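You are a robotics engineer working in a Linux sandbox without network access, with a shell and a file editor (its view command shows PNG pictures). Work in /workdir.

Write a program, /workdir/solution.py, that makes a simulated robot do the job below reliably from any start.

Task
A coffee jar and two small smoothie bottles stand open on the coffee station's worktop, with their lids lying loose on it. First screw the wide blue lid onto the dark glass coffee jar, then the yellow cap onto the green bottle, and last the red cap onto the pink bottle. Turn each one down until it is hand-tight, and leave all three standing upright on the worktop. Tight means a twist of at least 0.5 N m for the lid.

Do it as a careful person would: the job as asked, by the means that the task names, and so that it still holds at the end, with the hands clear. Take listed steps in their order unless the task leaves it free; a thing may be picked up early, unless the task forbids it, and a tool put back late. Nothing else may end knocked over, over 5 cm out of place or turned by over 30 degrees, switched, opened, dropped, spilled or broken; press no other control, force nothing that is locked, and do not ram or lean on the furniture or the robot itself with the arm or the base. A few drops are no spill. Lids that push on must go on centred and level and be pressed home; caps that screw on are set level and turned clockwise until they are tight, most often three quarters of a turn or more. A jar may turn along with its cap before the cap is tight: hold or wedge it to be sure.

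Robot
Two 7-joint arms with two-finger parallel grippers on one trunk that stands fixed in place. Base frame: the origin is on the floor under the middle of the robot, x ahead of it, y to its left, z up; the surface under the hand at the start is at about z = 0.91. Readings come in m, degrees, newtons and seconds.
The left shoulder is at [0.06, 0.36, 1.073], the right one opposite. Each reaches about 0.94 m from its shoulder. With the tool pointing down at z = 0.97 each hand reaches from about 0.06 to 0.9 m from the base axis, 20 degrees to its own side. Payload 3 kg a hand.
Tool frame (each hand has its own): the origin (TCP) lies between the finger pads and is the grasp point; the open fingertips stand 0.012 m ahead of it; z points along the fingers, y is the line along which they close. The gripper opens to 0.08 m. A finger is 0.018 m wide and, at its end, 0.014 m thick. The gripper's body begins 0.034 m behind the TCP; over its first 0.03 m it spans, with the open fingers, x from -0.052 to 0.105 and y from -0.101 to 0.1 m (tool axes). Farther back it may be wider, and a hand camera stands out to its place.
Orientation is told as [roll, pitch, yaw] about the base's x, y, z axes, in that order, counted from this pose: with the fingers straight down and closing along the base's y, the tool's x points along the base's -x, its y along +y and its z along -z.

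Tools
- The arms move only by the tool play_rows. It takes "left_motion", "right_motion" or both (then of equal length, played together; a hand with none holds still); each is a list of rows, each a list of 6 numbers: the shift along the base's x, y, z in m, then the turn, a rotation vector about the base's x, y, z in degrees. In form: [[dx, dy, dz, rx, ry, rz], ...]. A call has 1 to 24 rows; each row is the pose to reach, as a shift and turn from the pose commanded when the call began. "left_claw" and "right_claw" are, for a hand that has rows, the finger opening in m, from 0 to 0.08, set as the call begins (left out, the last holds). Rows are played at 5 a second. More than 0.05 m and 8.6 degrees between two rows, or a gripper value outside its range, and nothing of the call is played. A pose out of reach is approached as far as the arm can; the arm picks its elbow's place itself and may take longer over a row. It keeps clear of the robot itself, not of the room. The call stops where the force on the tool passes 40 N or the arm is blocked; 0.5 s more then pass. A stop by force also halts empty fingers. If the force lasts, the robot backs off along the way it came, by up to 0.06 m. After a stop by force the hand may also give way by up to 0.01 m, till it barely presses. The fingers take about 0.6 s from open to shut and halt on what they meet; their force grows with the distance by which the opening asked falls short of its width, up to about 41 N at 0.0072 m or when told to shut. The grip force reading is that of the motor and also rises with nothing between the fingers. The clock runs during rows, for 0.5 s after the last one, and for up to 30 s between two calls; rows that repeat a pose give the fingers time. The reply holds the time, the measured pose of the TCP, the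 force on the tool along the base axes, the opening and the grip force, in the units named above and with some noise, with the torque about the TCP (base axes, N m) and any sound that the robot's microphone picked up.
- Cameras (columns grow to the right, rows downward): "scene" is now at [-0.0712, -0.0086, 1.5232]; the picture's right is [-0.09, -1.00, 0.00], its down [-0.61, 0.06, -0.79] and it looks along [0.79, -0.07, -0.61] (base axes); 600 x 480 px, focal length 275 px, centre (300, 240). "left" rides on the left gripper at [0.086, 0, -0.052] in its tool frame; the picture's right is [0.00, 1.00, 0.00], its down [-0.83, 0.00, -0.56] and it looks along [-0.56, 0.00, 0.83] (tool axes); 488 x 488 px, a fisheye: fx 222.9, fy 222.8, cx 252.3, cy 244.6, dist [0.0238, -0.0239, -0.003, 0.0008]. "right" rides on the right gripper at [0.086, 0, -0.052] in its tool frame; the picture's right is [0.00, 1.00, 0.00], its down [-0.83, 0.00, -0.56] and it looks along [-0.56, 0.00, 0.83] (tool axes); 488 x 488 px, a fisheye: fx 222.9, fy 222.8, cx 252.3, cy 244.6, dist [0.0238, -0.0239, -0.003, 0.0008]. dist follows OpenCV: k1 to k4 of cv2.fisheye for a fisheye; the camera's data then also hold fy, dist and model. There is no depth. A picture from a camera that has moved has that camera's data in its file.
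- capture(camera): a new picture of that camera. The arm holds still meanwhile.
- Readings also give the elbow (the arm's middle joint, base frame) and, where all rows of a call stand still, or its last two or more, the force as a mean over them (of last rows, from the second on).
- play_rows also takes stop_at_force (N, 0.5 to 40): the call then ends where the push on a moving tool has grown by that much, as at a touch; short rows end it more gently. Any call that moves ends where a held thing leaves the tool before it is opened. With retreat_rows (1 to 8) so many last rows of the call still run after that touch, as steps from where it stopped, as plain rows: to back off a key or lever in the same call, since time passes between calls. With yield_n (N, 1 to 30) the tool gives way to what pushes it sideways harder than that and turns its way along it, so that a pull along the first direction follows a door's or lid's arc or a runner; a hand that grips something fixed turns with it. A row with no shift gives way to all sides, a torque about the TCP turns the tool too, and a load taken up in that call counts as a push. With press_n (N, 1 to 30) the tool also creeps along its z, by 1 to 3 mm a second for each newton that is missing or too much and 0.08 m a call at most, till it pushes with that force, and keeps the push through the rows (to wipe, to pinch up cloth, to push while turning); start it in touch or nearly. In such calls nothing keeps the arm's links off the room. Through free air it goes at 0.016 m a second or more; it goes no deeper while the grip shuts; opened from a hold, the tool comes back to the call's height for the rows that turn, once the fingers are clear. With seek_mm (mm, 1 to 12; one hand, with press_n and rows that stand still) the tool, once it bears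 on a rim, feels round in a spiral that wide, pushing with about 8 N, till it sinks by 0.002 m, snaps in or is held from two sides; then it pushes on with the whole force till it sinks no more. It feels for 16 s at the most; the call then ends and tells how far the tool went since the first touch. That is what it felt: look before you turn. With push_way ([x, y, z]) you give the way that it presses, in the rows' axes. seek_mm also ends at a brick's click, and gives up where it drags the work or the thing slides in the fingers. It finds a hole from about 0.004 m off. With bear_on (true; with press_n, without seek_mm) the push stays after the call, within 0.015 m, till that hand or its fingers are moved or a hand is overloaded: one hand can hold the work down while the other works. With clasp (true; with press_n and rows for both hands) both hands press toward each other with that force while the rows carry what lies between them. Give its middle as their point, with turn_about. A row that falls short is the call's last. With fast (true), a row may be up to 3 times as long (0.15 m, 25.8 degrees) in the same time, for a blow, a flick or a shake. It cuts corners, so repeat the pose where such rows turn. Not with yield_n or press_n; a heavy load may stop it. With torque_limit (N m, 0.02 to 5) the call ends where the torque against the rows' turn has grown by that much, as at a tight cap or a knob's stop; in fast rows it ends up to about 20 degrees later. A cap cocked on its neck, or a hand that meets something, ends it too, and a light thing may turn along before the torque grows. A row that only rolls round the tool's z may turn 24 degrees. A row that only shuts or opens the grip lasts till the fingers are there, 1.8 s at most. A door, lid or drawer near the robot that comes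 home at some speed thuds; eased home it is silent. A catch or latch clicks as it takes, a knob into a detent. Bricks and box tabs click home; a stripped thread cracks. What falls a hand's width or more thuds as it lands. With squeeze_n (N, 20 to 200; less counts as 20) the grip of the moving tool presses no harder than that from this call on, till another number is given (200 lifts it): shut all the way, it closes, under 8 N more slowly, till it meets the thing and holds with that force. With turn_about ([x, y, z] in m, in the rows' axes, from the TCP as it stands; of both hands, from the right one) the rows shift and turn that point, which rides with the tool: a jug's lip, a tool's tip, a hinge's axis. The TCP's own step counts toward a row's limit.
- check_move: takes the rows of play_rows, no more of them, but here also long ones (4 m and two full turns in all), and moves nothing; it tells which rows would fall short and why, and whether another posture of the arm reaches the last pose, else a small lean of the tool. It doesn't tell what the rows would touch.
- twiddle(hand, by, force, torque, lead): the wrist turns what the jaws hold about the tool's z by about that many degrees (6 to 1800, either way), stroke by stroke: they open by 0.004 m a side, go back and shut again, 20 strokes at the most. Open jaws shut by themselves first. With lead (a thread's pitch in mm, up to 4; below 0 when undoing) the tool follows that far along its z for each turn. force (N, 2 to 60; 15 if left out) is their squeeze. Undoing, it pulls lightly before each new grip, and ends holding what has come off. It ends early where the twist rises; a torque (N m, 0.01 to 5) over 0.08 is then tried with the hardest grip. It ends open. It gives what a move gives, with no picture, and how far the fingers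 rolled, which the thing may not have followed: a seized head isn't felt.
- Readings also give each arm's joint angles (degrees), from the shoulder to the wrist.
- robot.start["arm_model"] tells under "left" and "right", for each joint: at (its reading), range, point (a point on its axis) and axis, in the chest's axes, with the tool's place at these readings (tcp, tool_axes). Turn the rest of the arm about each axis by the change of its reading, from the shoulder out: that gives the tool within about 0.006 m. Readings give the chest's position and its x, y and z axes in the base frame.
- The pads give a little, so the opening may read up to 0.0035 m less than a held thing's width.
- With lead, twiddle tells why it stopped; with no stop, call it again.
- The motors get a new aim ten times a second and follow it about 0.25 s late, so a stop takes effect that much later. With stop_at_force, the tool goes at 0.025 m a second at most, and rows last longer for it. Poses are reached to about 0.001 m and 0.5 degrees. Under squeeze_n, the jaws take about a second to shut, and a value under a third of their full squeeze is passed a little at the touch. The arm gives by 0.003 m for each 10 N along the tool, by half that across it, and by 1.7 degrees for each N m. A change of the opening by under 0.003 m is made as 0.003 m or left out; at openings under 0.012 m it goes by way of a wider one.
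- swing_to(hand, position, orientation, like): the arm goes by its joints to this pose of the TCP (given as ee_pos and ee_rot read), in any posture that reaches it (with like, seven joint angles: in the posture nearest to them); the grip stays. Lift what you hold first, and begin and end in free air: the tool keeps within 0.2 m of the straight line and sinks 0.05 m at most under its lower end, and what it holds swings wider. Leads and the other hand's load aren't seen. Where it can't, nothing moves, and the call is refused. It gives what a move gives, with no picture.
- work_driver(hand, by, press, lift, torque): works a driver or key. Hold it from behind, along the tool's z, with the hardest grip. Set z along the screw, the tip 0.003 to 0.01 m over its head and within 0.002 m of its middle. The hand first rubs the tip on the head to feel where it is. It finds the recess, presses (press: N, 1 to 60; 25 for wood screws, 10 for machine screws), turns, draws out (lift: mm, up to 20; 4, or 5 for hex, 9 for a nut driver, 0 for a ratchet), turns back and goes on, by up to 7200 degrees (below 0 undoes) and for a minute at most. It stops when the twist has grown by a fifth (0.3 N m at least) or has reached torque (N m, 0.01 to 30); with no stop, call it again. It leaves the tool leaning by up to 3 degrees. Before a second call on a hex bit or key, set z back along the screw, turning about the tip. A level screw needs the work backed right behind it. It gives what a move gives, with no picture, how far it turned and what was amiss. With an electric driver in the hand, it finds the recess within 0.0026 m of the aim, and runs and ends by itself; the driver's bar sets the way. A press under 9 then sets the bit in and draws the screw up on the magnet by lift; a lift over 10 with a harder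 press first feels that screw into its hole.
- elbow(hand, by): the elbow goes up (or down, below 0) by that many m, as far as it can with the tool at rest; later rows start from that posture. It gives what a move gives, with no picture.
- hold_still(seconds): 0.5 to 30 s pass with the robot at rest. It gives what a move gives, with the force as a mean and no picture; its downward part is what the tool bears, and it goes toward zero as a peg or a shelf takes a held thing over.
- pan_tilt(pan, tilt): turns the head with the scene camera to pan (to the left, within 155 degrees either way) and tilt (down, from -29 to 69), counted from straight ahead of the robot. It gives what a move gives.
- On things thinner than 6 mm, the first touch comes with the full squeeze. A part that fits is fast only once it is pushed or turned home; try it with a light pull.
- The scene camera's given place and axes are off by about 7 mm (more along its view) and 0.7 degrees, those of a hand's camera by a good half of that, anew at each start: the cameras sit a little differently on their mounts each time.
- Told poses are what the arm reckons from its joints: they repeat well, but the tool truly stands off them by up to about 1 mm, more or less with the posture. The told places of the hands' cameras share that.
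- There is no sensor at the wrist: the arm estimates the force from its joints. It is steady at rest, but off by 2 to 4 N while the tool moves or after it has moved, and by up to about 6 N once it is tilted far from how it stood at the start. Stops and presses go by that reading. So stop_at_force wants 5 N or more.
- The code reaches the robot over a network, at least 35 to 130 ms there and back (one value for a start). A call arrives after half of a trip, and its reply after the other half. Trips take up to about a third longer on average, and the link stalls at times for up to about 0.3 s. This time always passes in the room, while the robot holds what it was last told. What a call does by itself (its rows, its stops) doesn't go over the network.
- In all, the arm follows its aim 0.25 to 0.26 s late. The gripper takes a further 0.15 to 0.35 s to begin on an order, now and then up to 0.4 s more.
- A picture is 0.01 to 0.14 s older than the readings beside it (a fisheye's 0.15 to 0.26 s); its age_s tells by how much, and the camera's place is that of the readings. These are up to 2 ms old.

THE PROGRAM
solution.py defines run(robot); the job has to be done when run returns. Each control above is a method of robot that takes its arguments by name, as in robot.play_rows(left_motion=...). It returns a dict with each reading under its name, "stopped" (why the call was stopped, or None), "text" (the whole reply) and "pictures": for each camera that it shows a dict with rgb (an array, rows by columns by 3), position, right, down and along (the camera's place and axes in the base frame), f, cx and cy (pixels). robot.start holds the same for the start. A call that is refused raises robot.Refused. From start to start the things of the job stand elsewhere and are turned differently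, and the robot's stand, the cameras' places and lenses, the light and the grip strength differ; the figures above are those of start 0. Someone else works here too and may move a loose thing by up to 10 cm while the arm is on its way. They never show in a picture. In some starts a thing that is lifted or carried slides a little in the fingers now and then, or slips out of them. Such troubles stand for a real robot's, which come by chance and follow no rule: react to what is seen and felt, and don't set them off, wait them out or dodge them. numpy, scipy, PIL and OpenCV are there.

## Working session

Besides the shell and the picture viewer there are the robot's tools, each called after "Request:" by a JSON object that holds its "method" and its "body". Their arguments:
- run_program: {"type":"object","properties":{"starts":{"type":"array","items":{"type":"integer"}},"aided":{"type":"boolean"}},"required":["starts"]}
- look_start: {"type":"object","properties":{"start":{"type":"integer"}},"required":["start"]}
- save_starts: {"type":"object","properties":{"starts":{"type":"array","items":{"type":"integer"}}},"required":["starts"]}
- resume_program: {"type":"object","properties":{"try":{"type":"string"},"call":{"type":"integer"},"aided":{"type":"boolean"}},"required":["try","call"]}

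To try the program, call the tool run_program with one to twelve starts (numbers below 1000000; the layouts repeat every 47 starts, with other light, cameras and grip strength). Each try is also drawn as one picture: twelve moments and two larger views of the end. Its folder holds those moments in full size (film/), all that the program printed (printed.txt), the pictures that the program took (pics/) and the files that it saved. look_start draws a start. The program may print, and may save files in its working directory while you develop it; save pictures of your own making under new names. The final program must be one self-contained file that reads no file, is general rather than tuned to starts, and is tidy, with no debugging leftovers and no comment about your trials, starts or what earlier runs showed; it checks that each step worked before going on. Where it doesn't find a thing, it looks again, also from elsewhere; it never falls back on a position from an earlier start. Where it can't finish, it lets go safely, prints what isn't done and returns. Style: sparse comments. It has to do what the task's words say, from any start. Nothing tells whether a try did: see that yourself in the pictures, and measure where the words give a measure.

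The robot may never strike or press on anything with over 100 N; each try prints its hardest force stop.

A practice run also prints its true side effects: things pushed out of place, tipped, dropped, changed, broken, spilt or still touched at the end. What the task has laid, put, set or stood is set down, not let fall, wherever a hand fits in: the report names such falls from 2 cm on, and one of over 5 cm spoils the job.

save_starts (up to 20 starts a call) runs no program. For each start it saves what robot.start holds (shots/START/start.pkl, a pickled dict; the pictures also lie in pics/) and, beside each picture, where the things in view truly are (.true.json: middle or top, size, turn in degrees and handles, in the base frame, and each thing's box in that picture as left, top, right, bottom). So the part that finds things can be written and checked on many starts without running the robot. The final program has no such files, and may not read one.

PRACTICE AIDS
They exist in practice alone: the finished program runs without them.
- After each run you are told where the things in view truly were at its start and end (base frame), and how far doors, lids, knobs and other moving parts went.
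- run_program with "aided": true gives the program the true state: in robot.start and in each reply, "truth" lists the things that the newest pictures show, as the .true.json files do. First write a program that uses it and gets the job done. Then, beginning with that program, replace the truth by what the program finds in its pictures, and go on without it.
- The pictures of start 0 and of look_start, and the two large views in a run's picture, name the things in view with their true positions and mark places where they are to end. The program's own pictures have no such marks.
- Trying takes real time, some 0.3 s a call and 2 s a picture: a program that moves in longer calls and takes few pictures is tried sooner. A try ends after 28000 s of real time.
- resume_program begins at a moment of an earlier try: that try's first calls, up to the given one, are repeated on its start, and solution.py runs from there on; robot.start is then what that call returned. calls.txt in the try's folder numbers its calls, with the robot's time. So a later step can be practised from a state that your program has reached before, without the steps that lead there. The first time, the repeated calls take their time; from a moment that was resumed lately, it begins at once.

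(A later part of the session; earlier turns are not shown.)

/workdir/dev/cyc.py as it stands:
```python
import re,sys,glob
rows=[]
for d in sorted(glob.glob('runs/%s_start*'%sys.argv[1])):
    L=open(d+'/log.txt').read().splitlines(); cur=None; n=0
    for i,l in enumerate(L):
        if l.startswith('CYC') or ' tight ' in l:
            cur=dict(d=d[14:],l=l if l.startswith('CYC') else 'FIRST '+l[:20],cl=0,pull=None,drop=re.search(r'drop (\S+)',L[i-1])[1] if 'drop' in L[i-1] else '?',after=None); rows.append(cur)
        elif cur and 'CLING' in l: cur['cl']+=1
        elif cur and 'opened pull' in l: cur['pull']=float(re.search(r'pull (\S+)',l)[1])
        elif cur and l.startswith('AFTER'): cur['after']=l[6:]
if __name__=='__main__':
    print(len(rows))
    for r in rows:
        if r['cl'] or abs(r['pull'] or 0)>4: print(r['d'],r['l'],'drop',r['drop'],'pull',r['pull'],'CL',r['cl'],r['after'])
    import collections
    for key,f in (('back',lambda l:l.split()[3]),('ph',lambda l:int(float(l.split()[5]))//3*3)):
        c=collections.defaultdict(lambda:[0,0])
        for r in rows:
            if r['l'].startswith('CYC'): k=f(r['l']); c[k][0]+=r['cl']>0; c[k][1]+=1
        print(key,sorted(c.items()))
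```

Request:
{"method": "run_program", "body": {"starts": [31,32,33,34,35,36,37,38,40], "aided": true}}

```text
start 31: the program ran to its end; ended at 1047 s after 905 calls; force stops 0; side effects: coffee jar was pushed out of place; coffee jar is still touched; coffee jar/cap is still touched; picture: runs/040_start31/film.png
truly, at the start (base frame, m): coffee jar middle [0.744, -0.279, 0.991], turned 94.0 degrees; smoothie bottle middle [0.649, -0.041, 0.984], turned -43.0 degrees; smoothie bottle middle [0.741, 0.075, 0.984], turned 48.0 degrees; lid middle [0.63, 0.05, 0.917], turned 90.0 degrees; lid middle [0.64, -0.27, 0.923], turned 90.0 degrees; slice of bread middle [0.676, 0.26, 0.923]; side plate middle [0.675, 0.26, 0.92], turned 90.0 degrees; lid middle [0.63, -0.14, 0.917], turned 90.0 degrees; pod coffee brewer lid middle [0.916, 0.195, 1.156], turned to -0.0 degrees (shut 0.0, open 100.0); sugar bowl lid middle [0.835, -0.025, 0.986], turned 90.0 degrees; coffee pod middle [0.69, 0.38, 0.928], turned -90.0 degrees; sugar bowl middle [0.835, -0.025, 0.942], turned 90.0 degrees
truly, at the end (base frame, m): coffee jar middle [0.656, -0.068, 0.997], turned 84.0 degrees; smoothie bottle middle [0.72, -0.002, 0.984], turned -43.0 degrees; smoothie bottle middle [0.741, 0.075, 0.984], turned 48.0 degrees; lid middle [0.63, -0.073, 1.064], turned -163.0 degrees; lid middle [0.63, -0.14, 0.917], turned 90.0 degrees; lid middle [0.63, 0.05, 0.917], turned 90.0 degrees; kettle switch middle [0.889, -0.217, 0.948], turned to 0.0 degrees (shut 0.0, open 14.0); slice of bread middle [0.676, 0.26, 0.923]; side plate middle [0.675, 0.26, 0.92], turned 90.0 degrees; top coffee station drawer middle [0.813, 0.179, 0.787], slid to 0.0 (shut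 0.0, open 0.475); kettle middle [0.986, -0.193, 1.024], turned -90.0 degrees; kettle base middle [0.986, -0.162, 0.921], turned -90.0 degrees; pod coffee brewer lid middle [0.916, 0.195, 1.156], turned to -0.0 degrees (shut 0.0, open 100.0); brewer water tank middle [1.039, 0.068, 1.007], turned 90.0 degrees
truly, parts that move: pod coffee brewer lid turns from 0 (shut) to 100 (open) degrees: -0 at the start, -0 to -0 on the way, -0 at the end; toaster browning dial turns from 0 (shut) to 250 (open) degrees: 100 at the start, 100 to 100 on the way, 100 at the end; toaster lever slides from 0 (shut) to 76 (open) mm: -0 at the start, -0 to -0 on the way, -0 at the end; toaster cancel button slides from 0 (shut) to 2 (open) mm: -0 at the start, -0 to -0 on the way, -0 at the end; pod coffee brewer power button slides from 0 (shut) to 3 (open) mm: -0 at the start, -0 to -0 on the way, -0 at the end; kettle lid turns from 0 (shut) to 82 (open) degrees: -0 at the start, -0 to -0 on the way, -0 at the end; kettle switch turns from 0 (shut) to 14 (open) degrees: 0 at the start, 0 to 0 on the way, 0 at the end; pod coffee brewer brew button slides from 0 (shut) to 3 (open) mm: -0 at the start, -0 to -0 on the way, -0 at the end
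CRASH Setback('the right hand was stopped: stopped in row 2 (left hand): the held thing left the tool; the commanded pose is now the measured one') [('run', 1340), ('_run', 1383), ('stroke', 1186), ('ensure', 955)]

start 32: the program ran to its end; ended at 2331 s after 1969 calls; force stops 0; side effects: none; picture: runs/040_start32/film.png
truly, at the start (base frame, m): coffee jar middle [0.768, -0.117, 0.991], turned 65.0 degrees; smoothie bottle middle [0.643, -0.01, 0.984], turned 41.0 degrees; smoothie bottle middle [0.743, 0.061, 0.984], turned 176.0 degrees; slice of bread middle [0.675, 0.311, 0.923]; side plate middle [0.675, 0.31, 0.92], turned 90.0 degrees; pod coffee brewer lid middle [0.916, 0.245, 1.156], turned to -0.0 degrees (shut 0.0, open 100.0); lid middle [0.63, 0.1, 0.917], turned 90.0 degrees; lid middle [0.64, -0.22, 0.923], turned 90.0 degrees; coffee pod middle [0.69, 0.43, 0.928], turned -90.0 degrees; lid middle [0.63, -0.09, 0.917], turned 90.0 degrees; coffee pod middle [0.67, 0.49, 0.928], turned -90.0 degrees; toaster browning dial middle [0.857, 0.42, 0.948], turned to 100.0 degrees (shut 0.0, open 250.0); sugar bowl lid middle [0.835, 0.025, 0.986], turned 90.0 degrees; pod coffee brewer power button middle [1.016, 0.285, 1.147], slid to -0.0 (shut 0.0, open 0.003)
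truly, at the end (base frame, m): coffee jar middle [0.768, -0.117, 0.991], turned 65.0 degrees; smoothie bottle middle [0.734, -0.037, 0.984], turned 41.0 degrees; smoothie bottle middle [0.628, -0.024, 0.984], turned 15.0 degrees; coffee pod middle [0.67, 0.49, 0.928], turned -90.0 degrees; coffee pod middle [0.69, 0.43, 0.928], turned -90.0 degrees; slice of bread middle [0.675, 0.311, 0.923]; side plate middle [0.675, 0.31, 0.92], turned 90.0 degrees; lid middle [0.64, -0.22, 0.923], turned 90.0 degrees
truly, parts that move: pod coffee brewer lid turns from 0 (shut) to 100 (open) degrees: -0 at the start, -0 to -0 on the way, -0 at the end; toaster browning dial turns from 0 (shut) to 250 (open) degrees: 100 at the start, 100 to 100 on the way, 100 at the end; pod coffee brewer power button slides from 0 (shut) to 3 (open) mm: -0 at the start, -0 to -0 on the way, -0 at the end; toaster lever slides from 0 (shut) to 76 (open) mm: -0 at the start, -0 to -0 on the way, -0 at the end; toaster cancel button slides from 0 (shut) to 2 (open) mm: -0 at the start, -0 to -0 on the way, -0 at the end; pod coffee brewer brew button slides from 0 (shut) to 3 (open) mm: -0 at the start, -0 to -0 on the way, -0 at the end; kettle lid turns from 0 (shut) to 82 (open) degrees: -0 at the start, -0 to -0 on the way, -0 at the end; kettle switch turns from 0 (shut) to 14 (open) degrees: 0 at the start, 0 to 0 on the way, 0 at the end
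Looking again: the left hand was stopped: stopped in row 10 (left hand): the held thing left the tool; the commanded pose is now the measured one
Looking again: the right hand was stopped: stopped in row 11 (right hand): the held thing left the tool; the commanded pose is now the measured one

start 33: the program ran to its end; ended at 1998 s after 1673 calls; force stops 0; side effects: none; picture: runs/040_start33/film.png
truly, at the start (base frame, m): coffee jar middle [0.828, -0.267, 0.992], turned -2.0 degrees; smoothie bottle middle [0.713, -0.053, 0.984], turned -158.0 degrees; smoothie bottle middle [0.735, 0.058, 0.984], turned 25.0 degrees; pod coffee brewer lid middle [0.916, 0.245, 1.156], turned to -0.0 degrees (shut 0.0, open 100.0); slice of bread middle [0.676, 0.31, 0.923]; side plate middle [0.675, 0.31, 0.92], turned 90.0 degrees; lid middle [0.63, 0.1, 0.917], turned 90.0 degrees; coffee pod middle [0.69, 0.43, 0.928], turned -90.0 degrees; coffee pod middle [0.67, 0.49, 0.928], turned -90.0 degrees; sugar bowl lid middle [0.835, 0.025, 0.986], turned 90.0 degrees; toaster browning dial middle [0.858, 0.42, 0.948], turned to 100.0 degrees (shut 0.0, open 250.0); lid middle [0.64, -0.22, 0.923], turned 90.0 degrees; pod coffee brewer power button middle [1.016, 0.285, 1.147], slid to -0.0 (shut 0.0, open 0.003); sugar bowl middle [0.835, 0.025, 0.942], turned 90.0 degrees; pod coffee brewer middle [0.979, 0.188, 1.027], turned -90.0 degrees; toaster lever middle [0.967, 0.45, 1.036], slid to -0.0 (shut 0.0, open 0.076)
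truly, at the end (base frame, m): coffee jar middle [0.828, -0.267, 0.992], turned -2.0 degrees; smoothie bottle middle [0.713, -0.053, 0.984], turned -158.0 degrees; smoothie bottle middle [0.619, -0.005, 0.984], turned 170.0 degrees; coffee pod middle [0.67, 0.49, 0.928], turned -90.0 degrees; coffee pod middle [0.69, 0.43, 0.928], turned -90.0 degrees; slice of bread middle [0.676, 0.31, 0.923]; side plate middle [0.675, 0.31, 0.92], turned 90.0 degrees; lid middle [0.64, -0.22, 0.923], turned 90.0 degrees
truly, parts that move: pod coffee brewer lid turns from 0 (shut) to 100 (open) degrees: -0 at the start, -0 to -0 on the way, -0 at the end; toaster browning dial turns from 0 (shut) to 250 (open) degrees: 100 at the start, 100 to 100 on the way, 100 at the end; pod coffee brewer power button slides from 0 (shut) to 3 (open) mm: -0 at the start, -0 to -0 on the way, -0 at the end; toaster lever slides from 0 (shut) to 76 (open) mm: -0 at the start, -0 to -0 on the way, -0 at the end; toaster cancel button slides from 0 (shut) to 2 (open) mm: -0 at the start, -0 to -0 on the way, -0 at the end; pod coffee brewer brew button slides from 0 (shut) to 3 (open) mm: -0 at the start, -0 to -0 on the way, -0 at the end; kettle lid turns from 0 (shut) to 82 (open) degrees: -0 at the start, -0 to -0 on the way, -0 at the end; kettle switch turns from 0 (shut) to 14 (open) degrees: 0 at the start, 0 to 0 on the way, 0 at the end

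start 34: the program ran to its end; ended at 2053 s after 1803 calls; force stops 0; side effects: none; picture: runs/040_start34/film.png
truly, at the start (base frame, m): coffee jar middle [0.762, -0.147, 0.991], turned -104.0 degrees; smoothie bottle middle [0.618, 0.003, 0.984], turned 144.0 degrees; smoothie bottle middle [0.769, 0.174, 0.984], turned 147.0 degrees; pod coffee brewer lid middle [0.916, 0.245, 1.156], turned to -0.0 degrees (shut 0.0, open 100.0); slice of bread middle [0.676, 0.31, 0.923]; side plate middle [0.675, 0.31, 0.92], turned 90.0 degrees; lid middle [0.64, -0.22, 0.923], turned 90.0 degrees; coffee pod middle [0.69, 0.43, 0.928], turned -90.0 degrees; coffee pod middle [0.67, 0.49, 0.928], turned -90.0 degrees; lid middle [0.63, 0.1, 0.917], turned 90.0 degrees; lid middle [0.63, -0.09, 0.917], turned 90.0 degrees; pod coffee brewer power button middle [1.016, 0.285, 1.147], slid to -0.0 (shut 0.0, open 0.003); toaster browning dial middle [0.858, 0.42, 0.948], turned to 100.0 degrees (shut 0.0, open 250.0); pod coffee brewer brew button middle [1.016, 0.205, 1.147], slid to -0.0 (shut 0.0, open 0.003)
truly, at the end (base frame, m): coffee jar middle [0.762, -0.147, 0.991], turned -104.0 degrees; smoothie bottle middle [0.749, -0.064, 0.984], turned 149.0 degrees; smoothie bottle middle [0.626, -0.026, 0.984], turned 69.0 degrees; coffee pod middle [0.67, 0.49, 0.928], turned -90.0 degrees; coffee pod middle [0.69, 0.43, 0.928], turned -90.0 degrees; slice of bread middle [0.676, 0.31, 0.923]; side plate middle [0.675, 0.31, 0.92], turned 90.0 degrees; lid middle [0.64, -0.22, 0.923], turned 90.0 degrees
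truly, parts that move: pod coffee brewer lid turns from 0 (shut) to 100 (open) degrees: -0 at the start, -0 to -0 on the way, -0 at the end; pod coffee brewer power button slides from 0 (shut) to 3 (open) mm: -0 at the start, -0 to -0 on the way, -0 at the end; toaster browning dial turns from 0 (shut) to 250 (open) degrees: 100 at the start, 100 to 100 on the way, 100 at the end; pod coffee brewer brew button slides from 0 (shut) to 3 (open) mm: -0 at the start, -0 to -0 on the way, -0 at the end; toaster lever slides from 0 (shut) to 76 (open) mm: -0 at the start, -0 to -0 on the way, -0 at the end; toaster cancel button slides from 0 (shut) to 2 (open) mm: -0 at the start, -0 to -0 on the way, -0 at the end; kettle lid turns from 0 (shut) to 82 (open) degrees: -0 at the start, -0 to -0 on the way, -0 at the end; kettle switch turns from 0 (shut) to 14 (open) degrees: 0 at the start, 0 to 0 on the way, 0 at the end

start 35: the program ran to its end; ended at 1146 s after 919 calls; force stops 0; side effects: none; picture: runs/040_start35/film.png
truly, at the start (base frame, m): coffee jar middle [0.728, -0.142, 0.991], turned -67.0 degrees; smoothie bottle middle [0.623, -0.051, 0.984], turned -75.0 degrees; smoothie bottle middle [0.668, 0.121, 0.984], turned -80.0 degrees; lid middle [0.63, 0.05, 0.917], turned 90.0 degrees; slice of bread middle [0.676, 0.26, 0.923]; side plate middle [0.675, 0.26, 0.92], turned 90.0 degrees; lid middle [0.64, -0.27, 0.923], turned 90.0 degrees; pod coffee brewer lid middle [0.916, 0.195, 1.156], turned to -0.0 degrees (shut 0.0, open 100.0); sugar bowl lid middle [0.835, -0.025, 0.986], turned 90.0 degrees; lid middle [0.63, -0.14, 0.917], turned 90.0 degrees; coffee pod middle [0.69, 0.38, 0.928], turned -90.0 degrees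; sugar bowl middle [0.835, -0.025, 0.942], turned 90.0 degrees; coffee pod middle [0.67, 0.44, 0.928], turned -90.0 degrees; toaster browning dial middle [0.858, 0.37, 0.948], turned to 100.0 degrees (shut 0.0, open 250.0)
truly, at the end (base frame, m): coffee jar middle [0.627, -0.061, 0.991], turned 73.0 degrees; smoothie bottle middle [0.725, 0.013, 0.984], turned -75.0 degrees; smoothie bottle middle [0.668, 0.121, 0.984], turned -80.0 degrees; coffee pod middle [0.67, 0.44, 0.928], turned -90.0 degrees; coffee pod middle [0.69, 0.38, 0.928], turned -90.0 degrees; slice of bread middle [0.676, 0.26, 0.923]; side plate middle [0.675, 0.26, 0.92], turned 90.0 degrees
truly, parts that move: pod coffee brewer lid turns from 0 (shut) to 100 (open) degrees: -0 at the start, -0 to -0 on the way, -0 at the end; toaster browning dial turns from 0 (shut) to 250 (open) degrees: 100 at the start, 100 to 100 on the way, 100 at the end; toaster lever slides from 0 (shut) to 76 (open) mm: -0 at the start, -0 to -0 on the way, -0 at the end; toaster cancel button slides from 0 (shut) to 2 (open) mm: -0 at the start, -0 to -0 on the way, -0 at the end; pod coffee brewer power button slides from 0 (shut) to 3 (open) mm: -0 at the start, -0 to -0 on the way, -0 at the end; kettle lid turns from 0 (shut) to 82 (open) degrees: -0 at the start, -0 to -0 on the way, -0 at the end; kettle switch turns from 0 (shut) to 14 (open) degrees: 0 at the start, 0 to 0 on the way, 0 at the end; pod coffee brewer brew button slides from 0 (shut) to 3 (open) mm: -0 at the start, -0 to -0 on the way, -0 at the end
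Looking again: the right hand was stopped: stopped in row 5 (right hand): the held thing left the tool; the commanded pose is now the measured one
Looking again: the right hand was stopped: stopped in row 8 (right hand): the held thing left the tool; the commanded pose is now the measured one

start 36: the program ran to its end; ended at 889 s after 741 calls; force stops 0; side effects: smoothie bottle was pushed out of place; smoothie bottle is still touched; smoothie bottle/cap is still touched; picture: runs/040_start36/film.png
truly, at the start (base frame, m): coffee jar middle [0.793, -0.19, 0.991], turned -66.0 degrees; smoothie bottle middle [0.714, 0.035, 0.984], turned -62.0 degrees; smoothie bottle middle [0.819, 0.182, 0.984], turned -137.0 degrees; lid middle [0.68, 0.15, 0.917], turned 90.0 degrees; slice of bread middle [0.725, 0.361, 0.923]; side plate middle [0.725, 0.36, 0.92], turned 90.0 degrees; pod coffee brewer lid middle [0.965, 0.295, 1.156], turned to -0.0 degrees (shut 0.0, open 100.0); coffee pod middle [0.74, 0.48, 0.928], turned -90.0 degrees; sugar bowl lid middle [0.885, 0.075, 0.986], turned 90.0 degrees; lid middle [0.68, -0.04, 0.917], turned 90.0 degrees; lid middle [0.69, -0.17, 0.923], turned 90.0 degrees; sugar bowl middle [0.885, 0.075, 0.942], turned 90.0 degrees; coffee pod middle [0.72, 0.54, 0.928], turned -90.0 degrees
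truly, at the end (base frame, m): coffee jar middle [0.793, -0.19, 0.991], turned -66.0 degrees; smoothie bottle middle [0.793, -0.068, 0.984], turned -66.0 degrees; smoothie bottle middle [0.707, 0.028, 0.986], turned -110.0 degrees; lid middle [0.684, 0.024, 1.052], turned -93.0 degrees; lid middle [0.68, -0.04, 0.917], turned 90.0 degrees; lid middle [0.69, -0.17, 0.923], turned 90.0 degrees; sugar bowl lid middle [0.885, 0.075, 0.986], turned 90.0 degrees; sugar bowl middle [0.885, 0.075, 0.942], turned 90.0 degrees; kettle switch middle [0.939, -0.117, 0.948], turned to 0.0 degrees (shut 0.0, open 14.0); slice of bread middle [0.725, 0.361, 0.923]; side plate middle [0.725, 0.36, 0.92], turned 90.0 degrees; top coffee station drawer middle [0.862, 0.28, 0.787], slid to 0.0 (shut 0.0, open 0.475); kettle lid middle [1.037, -0.065, 1.125], turned to -0.0 degrees (shut 0.0, open 82.0); kettle middle [1.036, -0.093, 1.024], turned -90.0 degrees; kettle base middle [1.036, -0.062, 0.921], turned -90.0 degrees; pod coffee brewer lid middle [0.965, 0.295, 1.156], turned to -0.0 degrees (shut 0.0, open 100.0)
truly, parts that move: pod coffee brewer lid turns from 0 (shut) to 100 (open) degrees: -0 at the start, -0 to -0 on the way, -0 at the end; toaster browning dial turns from 0 (shut) to 250 (open) degrees: 100 at the start, 100 to 100 on the way, 100 at the end; pod coffee brewer brew button slides from 0 (shut) to 3 (open) mm: -0 at the start, -0 to -0 on the way, -0 at the end; pod coffee brewer power button slides from 0 (shut) to 3 (open) mm: -0 at the start, -0 to -0 on the way, -0 at the end; toaster cancel button slides from 0 (shut) to 2 (open) mm: -0 at the start, -0 to -0 on the way, -0 at the end; kettle lid turns from 0 (shut) to 82 (open) degrees: -0 at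 the start, -0 to -0 on the way, -0 at the end; kettle switch turns from 0 (shut) to 14 (open) degrees: 0 at the start, 0 to 0 on the way, 0 at the end; top coffee station drawer slides from 0 (shut) to 475 (open) mm: 0 at the start, 0 to 0 on the way, 0 at the end
CRASH Setback('the left hand was stopped: stopped in row 2 (right hand): the held thing left the tool; the commanded pose is now the measured one') [('run', 1340), ('_run', 1383), ('stroke', 1186), ('ensure', 955)]

start 37: the program ran to its end; ended at 2182 s after 1922 calls; force stops 0; side effects: smoothie bottle was pushed out of place; picture: runs/040_start37/film.png
truly, at the start (base frame, m): coffee jar middle [0.771, -0.115, 0.991], turned -42.0 degrees; smoothie bottle middle [0.581, 0.063, 0.984], turned -3.0 degrees; smoothie bottle middle [0.688, 0.229, 0.984], turned 31.0 degrees; pod coffee brewer lid middle [0.865, 0.295, 1.156], turned to -0.0 degrees (shut 0.0, open 100.0); lid middle [0.58, 0.15, 0.917], turned 90.0 degrees; lid middle [0.59, -0.17, 0.923], turned 90.0 degrees; slice of bread middle [0.625, 0.361, 0.923]; side plate middle [0.625, 0.36, 0.92], turned 90.0 degrees; sugar bowl lid middle [0.785, 0.075, 0.986], turned 90.0 degrees; lid middle [0.58, -0.04, 0.917], turned 90.0 degrees; sugar bowl middle [0.785, 0.075, 0.942], turned 90.0 degrees; pod coffee brewer brew button middle [0.966, 0.255, 1.147], slid to -0.0 (shut 0.0, open 0.003); coffee pod middle [0.64, 0.48, 0.928], turned -90.0 degrees
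truly, at the end (base frame, m): coffee jar middle [0.771, -0.115, 0.991], turned -42.0 degrees; smoothie bottle middle [0.581, 0.063, 0.984], turned -3.0 degrees; smoothie bottle middle [0.574, -0.093, 0.984], turned -138.0 degrees; coffee pod middle [0.64, 0.48, 0.928], turned -90.0 degrees; coffee pod middle [0.62, 0.54, 0.928], turned -90.0 degrees; slice of bread middle [0.625, 0.361, 0.923]; side plate middle [0.625, 0.36, 0.92], turned 90.0 degrees; lid middle [0.574, -0.093, 1.054], turned 98.0 degrees; lid middle [0.59, -0.17, 0.923], turned 90.0 degrees
truly, parts that move: pod coffee brewer lid turns from 0 (shut) to 100 (open) degrees: -0 at the start, -0 to -0 on the way, -0 at the end; pod coffee brewer brew button slides from 0 (shut) to 3 (open) mm: -0 at the start, -0 to -0 on the way, -0 at the end; pod coffee brewer power button slides from 0 (shut) to 3 (open) mm: -0 at the start, -0 to -0 on the way, -0 at the end; toaster browning dial turns from 0 (shut) to 250 (open) degrees: 100 at the start, 100 to 100 on the way, 100 at the end; toaster lever slides from 0 (shut) to 76 (open) mm: -0 at the start, -0 to -0 on the way, -0 at the end; toaster cancel button slides from 0 (shut) to 2 (open) mm: -0 at the start, -0 to -0 on the way, -0 at the end; kettle lid turns from 0 (shut) to 82 (open) degrees: -0 at the start, -0 to -0 on the way, -0 at the end; kettle switch turns from 0 (shut) to 14 (open) degrees: 0 at the start, 0 to 0 on the way, 0 at the end

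start 38: the program ran to its end; ended at 2089 s after 1846 calls; force stops 0; side effects: none; picture: runs/040_start38/film.png
truly, at the start (base frame, m): coffee jar middle [0.777, -0.181, 0.991], turned 102.0 degrees; smoothie bottle middle [0.742, -0.05, 0.984], turned 13.0 degrees; smoothie bottle middle [0.777, 0.21, 0.984], turned -41.0 degrees; lid middle [0.64, -0.17, 0.923], turned 90.0 degrees; lid middle [0.63, 0.15, 0.917], turned 90.0 degrees; slice of bread middle [0.676, 0.36, 0.923]; side plate middle [0.675, 0.36, 0.92], turned 90.0 degrees; pod coffee brewer lid middle [0.916, 0.295, 1.156], turned to -0.0 degrees (shut 0.0, open 100.0); lid middle [0.63, -0.04, 0.917], turned 90.0 degrees; coffee pod middle [0.69, 0.48, 0.928], turned -90.0 degrees
truly, at the end (base frame, m): coffee jar middle [0.777, -0.181, 0.991], turned 102.0 degrees; smoothie bottle middle [0.742, -0.05, 0.984], turned 13.0 degrees; smoothie bottle middle [0.628, 0.028, 0.984], turned 105.0 degrees; coffee pod middle [0.67, 0.54, 0.928], turned -90.0 degrees; coffee pod middle [0.69, 0.48, 0.928], turned -90.0 degrees; slice of bread middle [0.676, 0.36, 0.923]; side plate middle [0.675, 0.36, 0.92], turned 90.0 degrees
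truly, parts that move: pod coffee brewer lid turns from 0 (shut) to 100 (open) degrees: -0 at the start, -0 to -0 on the way, -0 at the end; toaster browning dial turns from 0 (shut) to 250 (open) degrees: 100 at the start, 100 to 100 on the way, 100 at the end; pod coffee brewer power button slides from 0 (shut) to 3 (open) mm: -0 at the start, -0 to -0 on the way, -0 at the end; pod coffee brewer brew button slides from 0 (shut) to 3 (open) mm: -0 at the start, -0 to -0 on the way, -0 at the end; toaster lever slides from 0 (shut) to 76 (open) mm: -0 at the start, -0 to -0 on the way, -0 at the end; toaster cancel button slides from 0 (shut) to 2 (open) mm: -0 at the start, -0 to -0 on the way, -0 at the end; kettle lid turns from 0 (shut) to 82 (open) degrees: -0 at the start, -0 to -0 on the way, -0 at the end; kettle switch turns from 0 (shut) to 14 (open) degrees: 0 at the start, 0 to 0 on the way, 0 at the end

start 40: the program ran to its end; ended at 1733 s after 1497 calls; force stops 0; side effects: smoothie bottle was pushed out of place; smoothie bottle is still touched; smoothie bottle/cap is still touched; picture: runs/040_start40/film.png
truly, at the start (base frame, m): coffee jar middle [0.693, -0.217, 0.991], turned 127.0 degrees; smoothie bottle middle [0.603, -0.057, 0.984], turned -49.0 degrees; smoothie bottle middle [0.687, -0.004, 0.984], turned 93.0 degrees; lid middle [0.59, -0.27, 0.923], turned 90.0 degrees; lid middle [0.58, -0.14, 0.917], turned 90.0 degrees; lid middle [0.58, 0.05, 0.917], turned 90.0 degrees; pod coffee brewer lid middle [0.866, 0.195, 1.156], turned to -0.0 degrees (shut 0.0, open 100.0); slice of bread middle [0.626, 0.26, 0.923]; side plate middle [0.625, 0.26, 0.92], turned 90.0 degrees; kettle switch middle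 [0.839, -0.217, 0.948], turned to 0.0 degrees (shut 0.0, open 14.0)
truly, at the end (base frame, m): coffee jar middle [0.693, -0.217, 0.991], turned 127.0 degrees; smoothie bottle middle [0.739, -0.107, 0.984], turned -50.0 degrees; smoothie bottle middle [0.605, -0.067, 0.987], turned 129.0 degrees; lid middle [0.585, -0.074, 1.054], turned -152.0 degrees; lid middle [0.58, -0.14, 0.917], turned 90.0 degrees; lid middle [0.59, -0.27, 0.923], turned 90.0 degrees; sugar bowl lid middle [0.785, -0.025, 0.986], turned 90.0 degrees; sugar bowl middle [0.785, -0.025, 0.942], turned 90.0 degrees; kettle switch middle [0.839, -0.217, 0.948], turned to 0.0 degrees (shut 0.0, open 14.0); slice of bread middle [0.626, 0.26, 0.923]; side plate middle [0.625, 0.26, 0.92], turned 90.0 degrees; top coffee station drawer middle [0.763, 0.179, 0.787], slid to 0.0 (shut 0.0, open 0.475); kettle lid middle [0.937, -0.165, 1.125], turned to -0.0 degrees (shut 0.0, open 82.0); kettle middle [0.936, -0.193, 1.024], turned -90.0 degrees; kettle base middle [0.936, -0.162, 0.921], turned -90.0 degrees; pod coffee brewer lid middle [0.866, 0.195, 1.156], turned to -0.0 degrees (shut 0.0, open 100.0)
truly, parts that move: pod coffee brewer lid turns from 0 (shut) to 100 (open) degrees: -0 at the start, -0 to -0 on the way, -0 at the end; kettle switch turns from 0 (shut) to 14 (open) degrees: 0 at the start, 0 to 0 on the way, 0 at the end; toaster browning dial turns from 0 (shut) to 250 (open) degrees: 100 at the start, 100 to 100 on the way, 100 at the end; toaster lever slides from 0 (shut) to 76 (open) mm: -0 at the start, -0 to -0 on the way, -0 at the end; pod coffee brewer power button slides from 0 (shut) to 3 (open) mm: -0 at the start, -0 to -0 on the way, -0 at the end; pod coffee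 brewer brew button slides from 0 (shut) to 3 (open) mm: -0 at the start, -0 to -0 on the way, -0 at the end; toaster cancel button slides from 0 (shut) to 2 (open) mm: -0 at the start, -0 to -0 on the way, -0 at the end; kettle lid turns from 0 (shut) to 82 (open) degrees: -0 at the start, -0 to -0 on the way, -0 at the end
Looking again: the left hand was stopped: stopped in row 5 (left hand): the held thing left the tool; the commanded pose is now the measured one
CRASH Setback('the left hand was stopped: stopped in row 2 (right hand): the held thing left the tool; the commanded pose is now the measured one') [('run', 1340), ('_run', 1383), ('stroke', 1186), ('ensure', 955)]
```

```bash
cd /workdir; python dev/cyc.py 040
```

```text
276
36 CYC 0 back 10 ph 10 slip -4 w 52.3>53.0 x 9.9>8.5 turned 52 ok 0 N 32 drop 0.30 pull -4.5 CL 0 [0 2] 0
38 CYC 20 back 6 ph 7 slip -2 w 53.0>53.3 x 5.5>3.6 turned 22 ok 1 N 42 drop 1.11 pull -4.6 CL 0 [0 1] 0
40 CYC 14 back 10 ph 15 slip -17 w 52.1>51.1 x 10.5>17.1 turned 25 ok 1 N 30 drop 0.53 pull 5.9 CL 0 [0 -2] 0
back [('10', [0, 84]), ('11', [0, 14]), ('6', [0, 74]), ('7', [0, 9]), ('8', [0, 78]), ('9', [0, 8])]
ph [(0, [0, 16]), (3, [0, 31]), (6, [0, 25]), (9, [0, 21]), (12, [0, 34]), (15, [0, 45]), (18, [0, 24]), (21, [0, 19]), (24, [0, 25]), (27, [0, 27])]
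```

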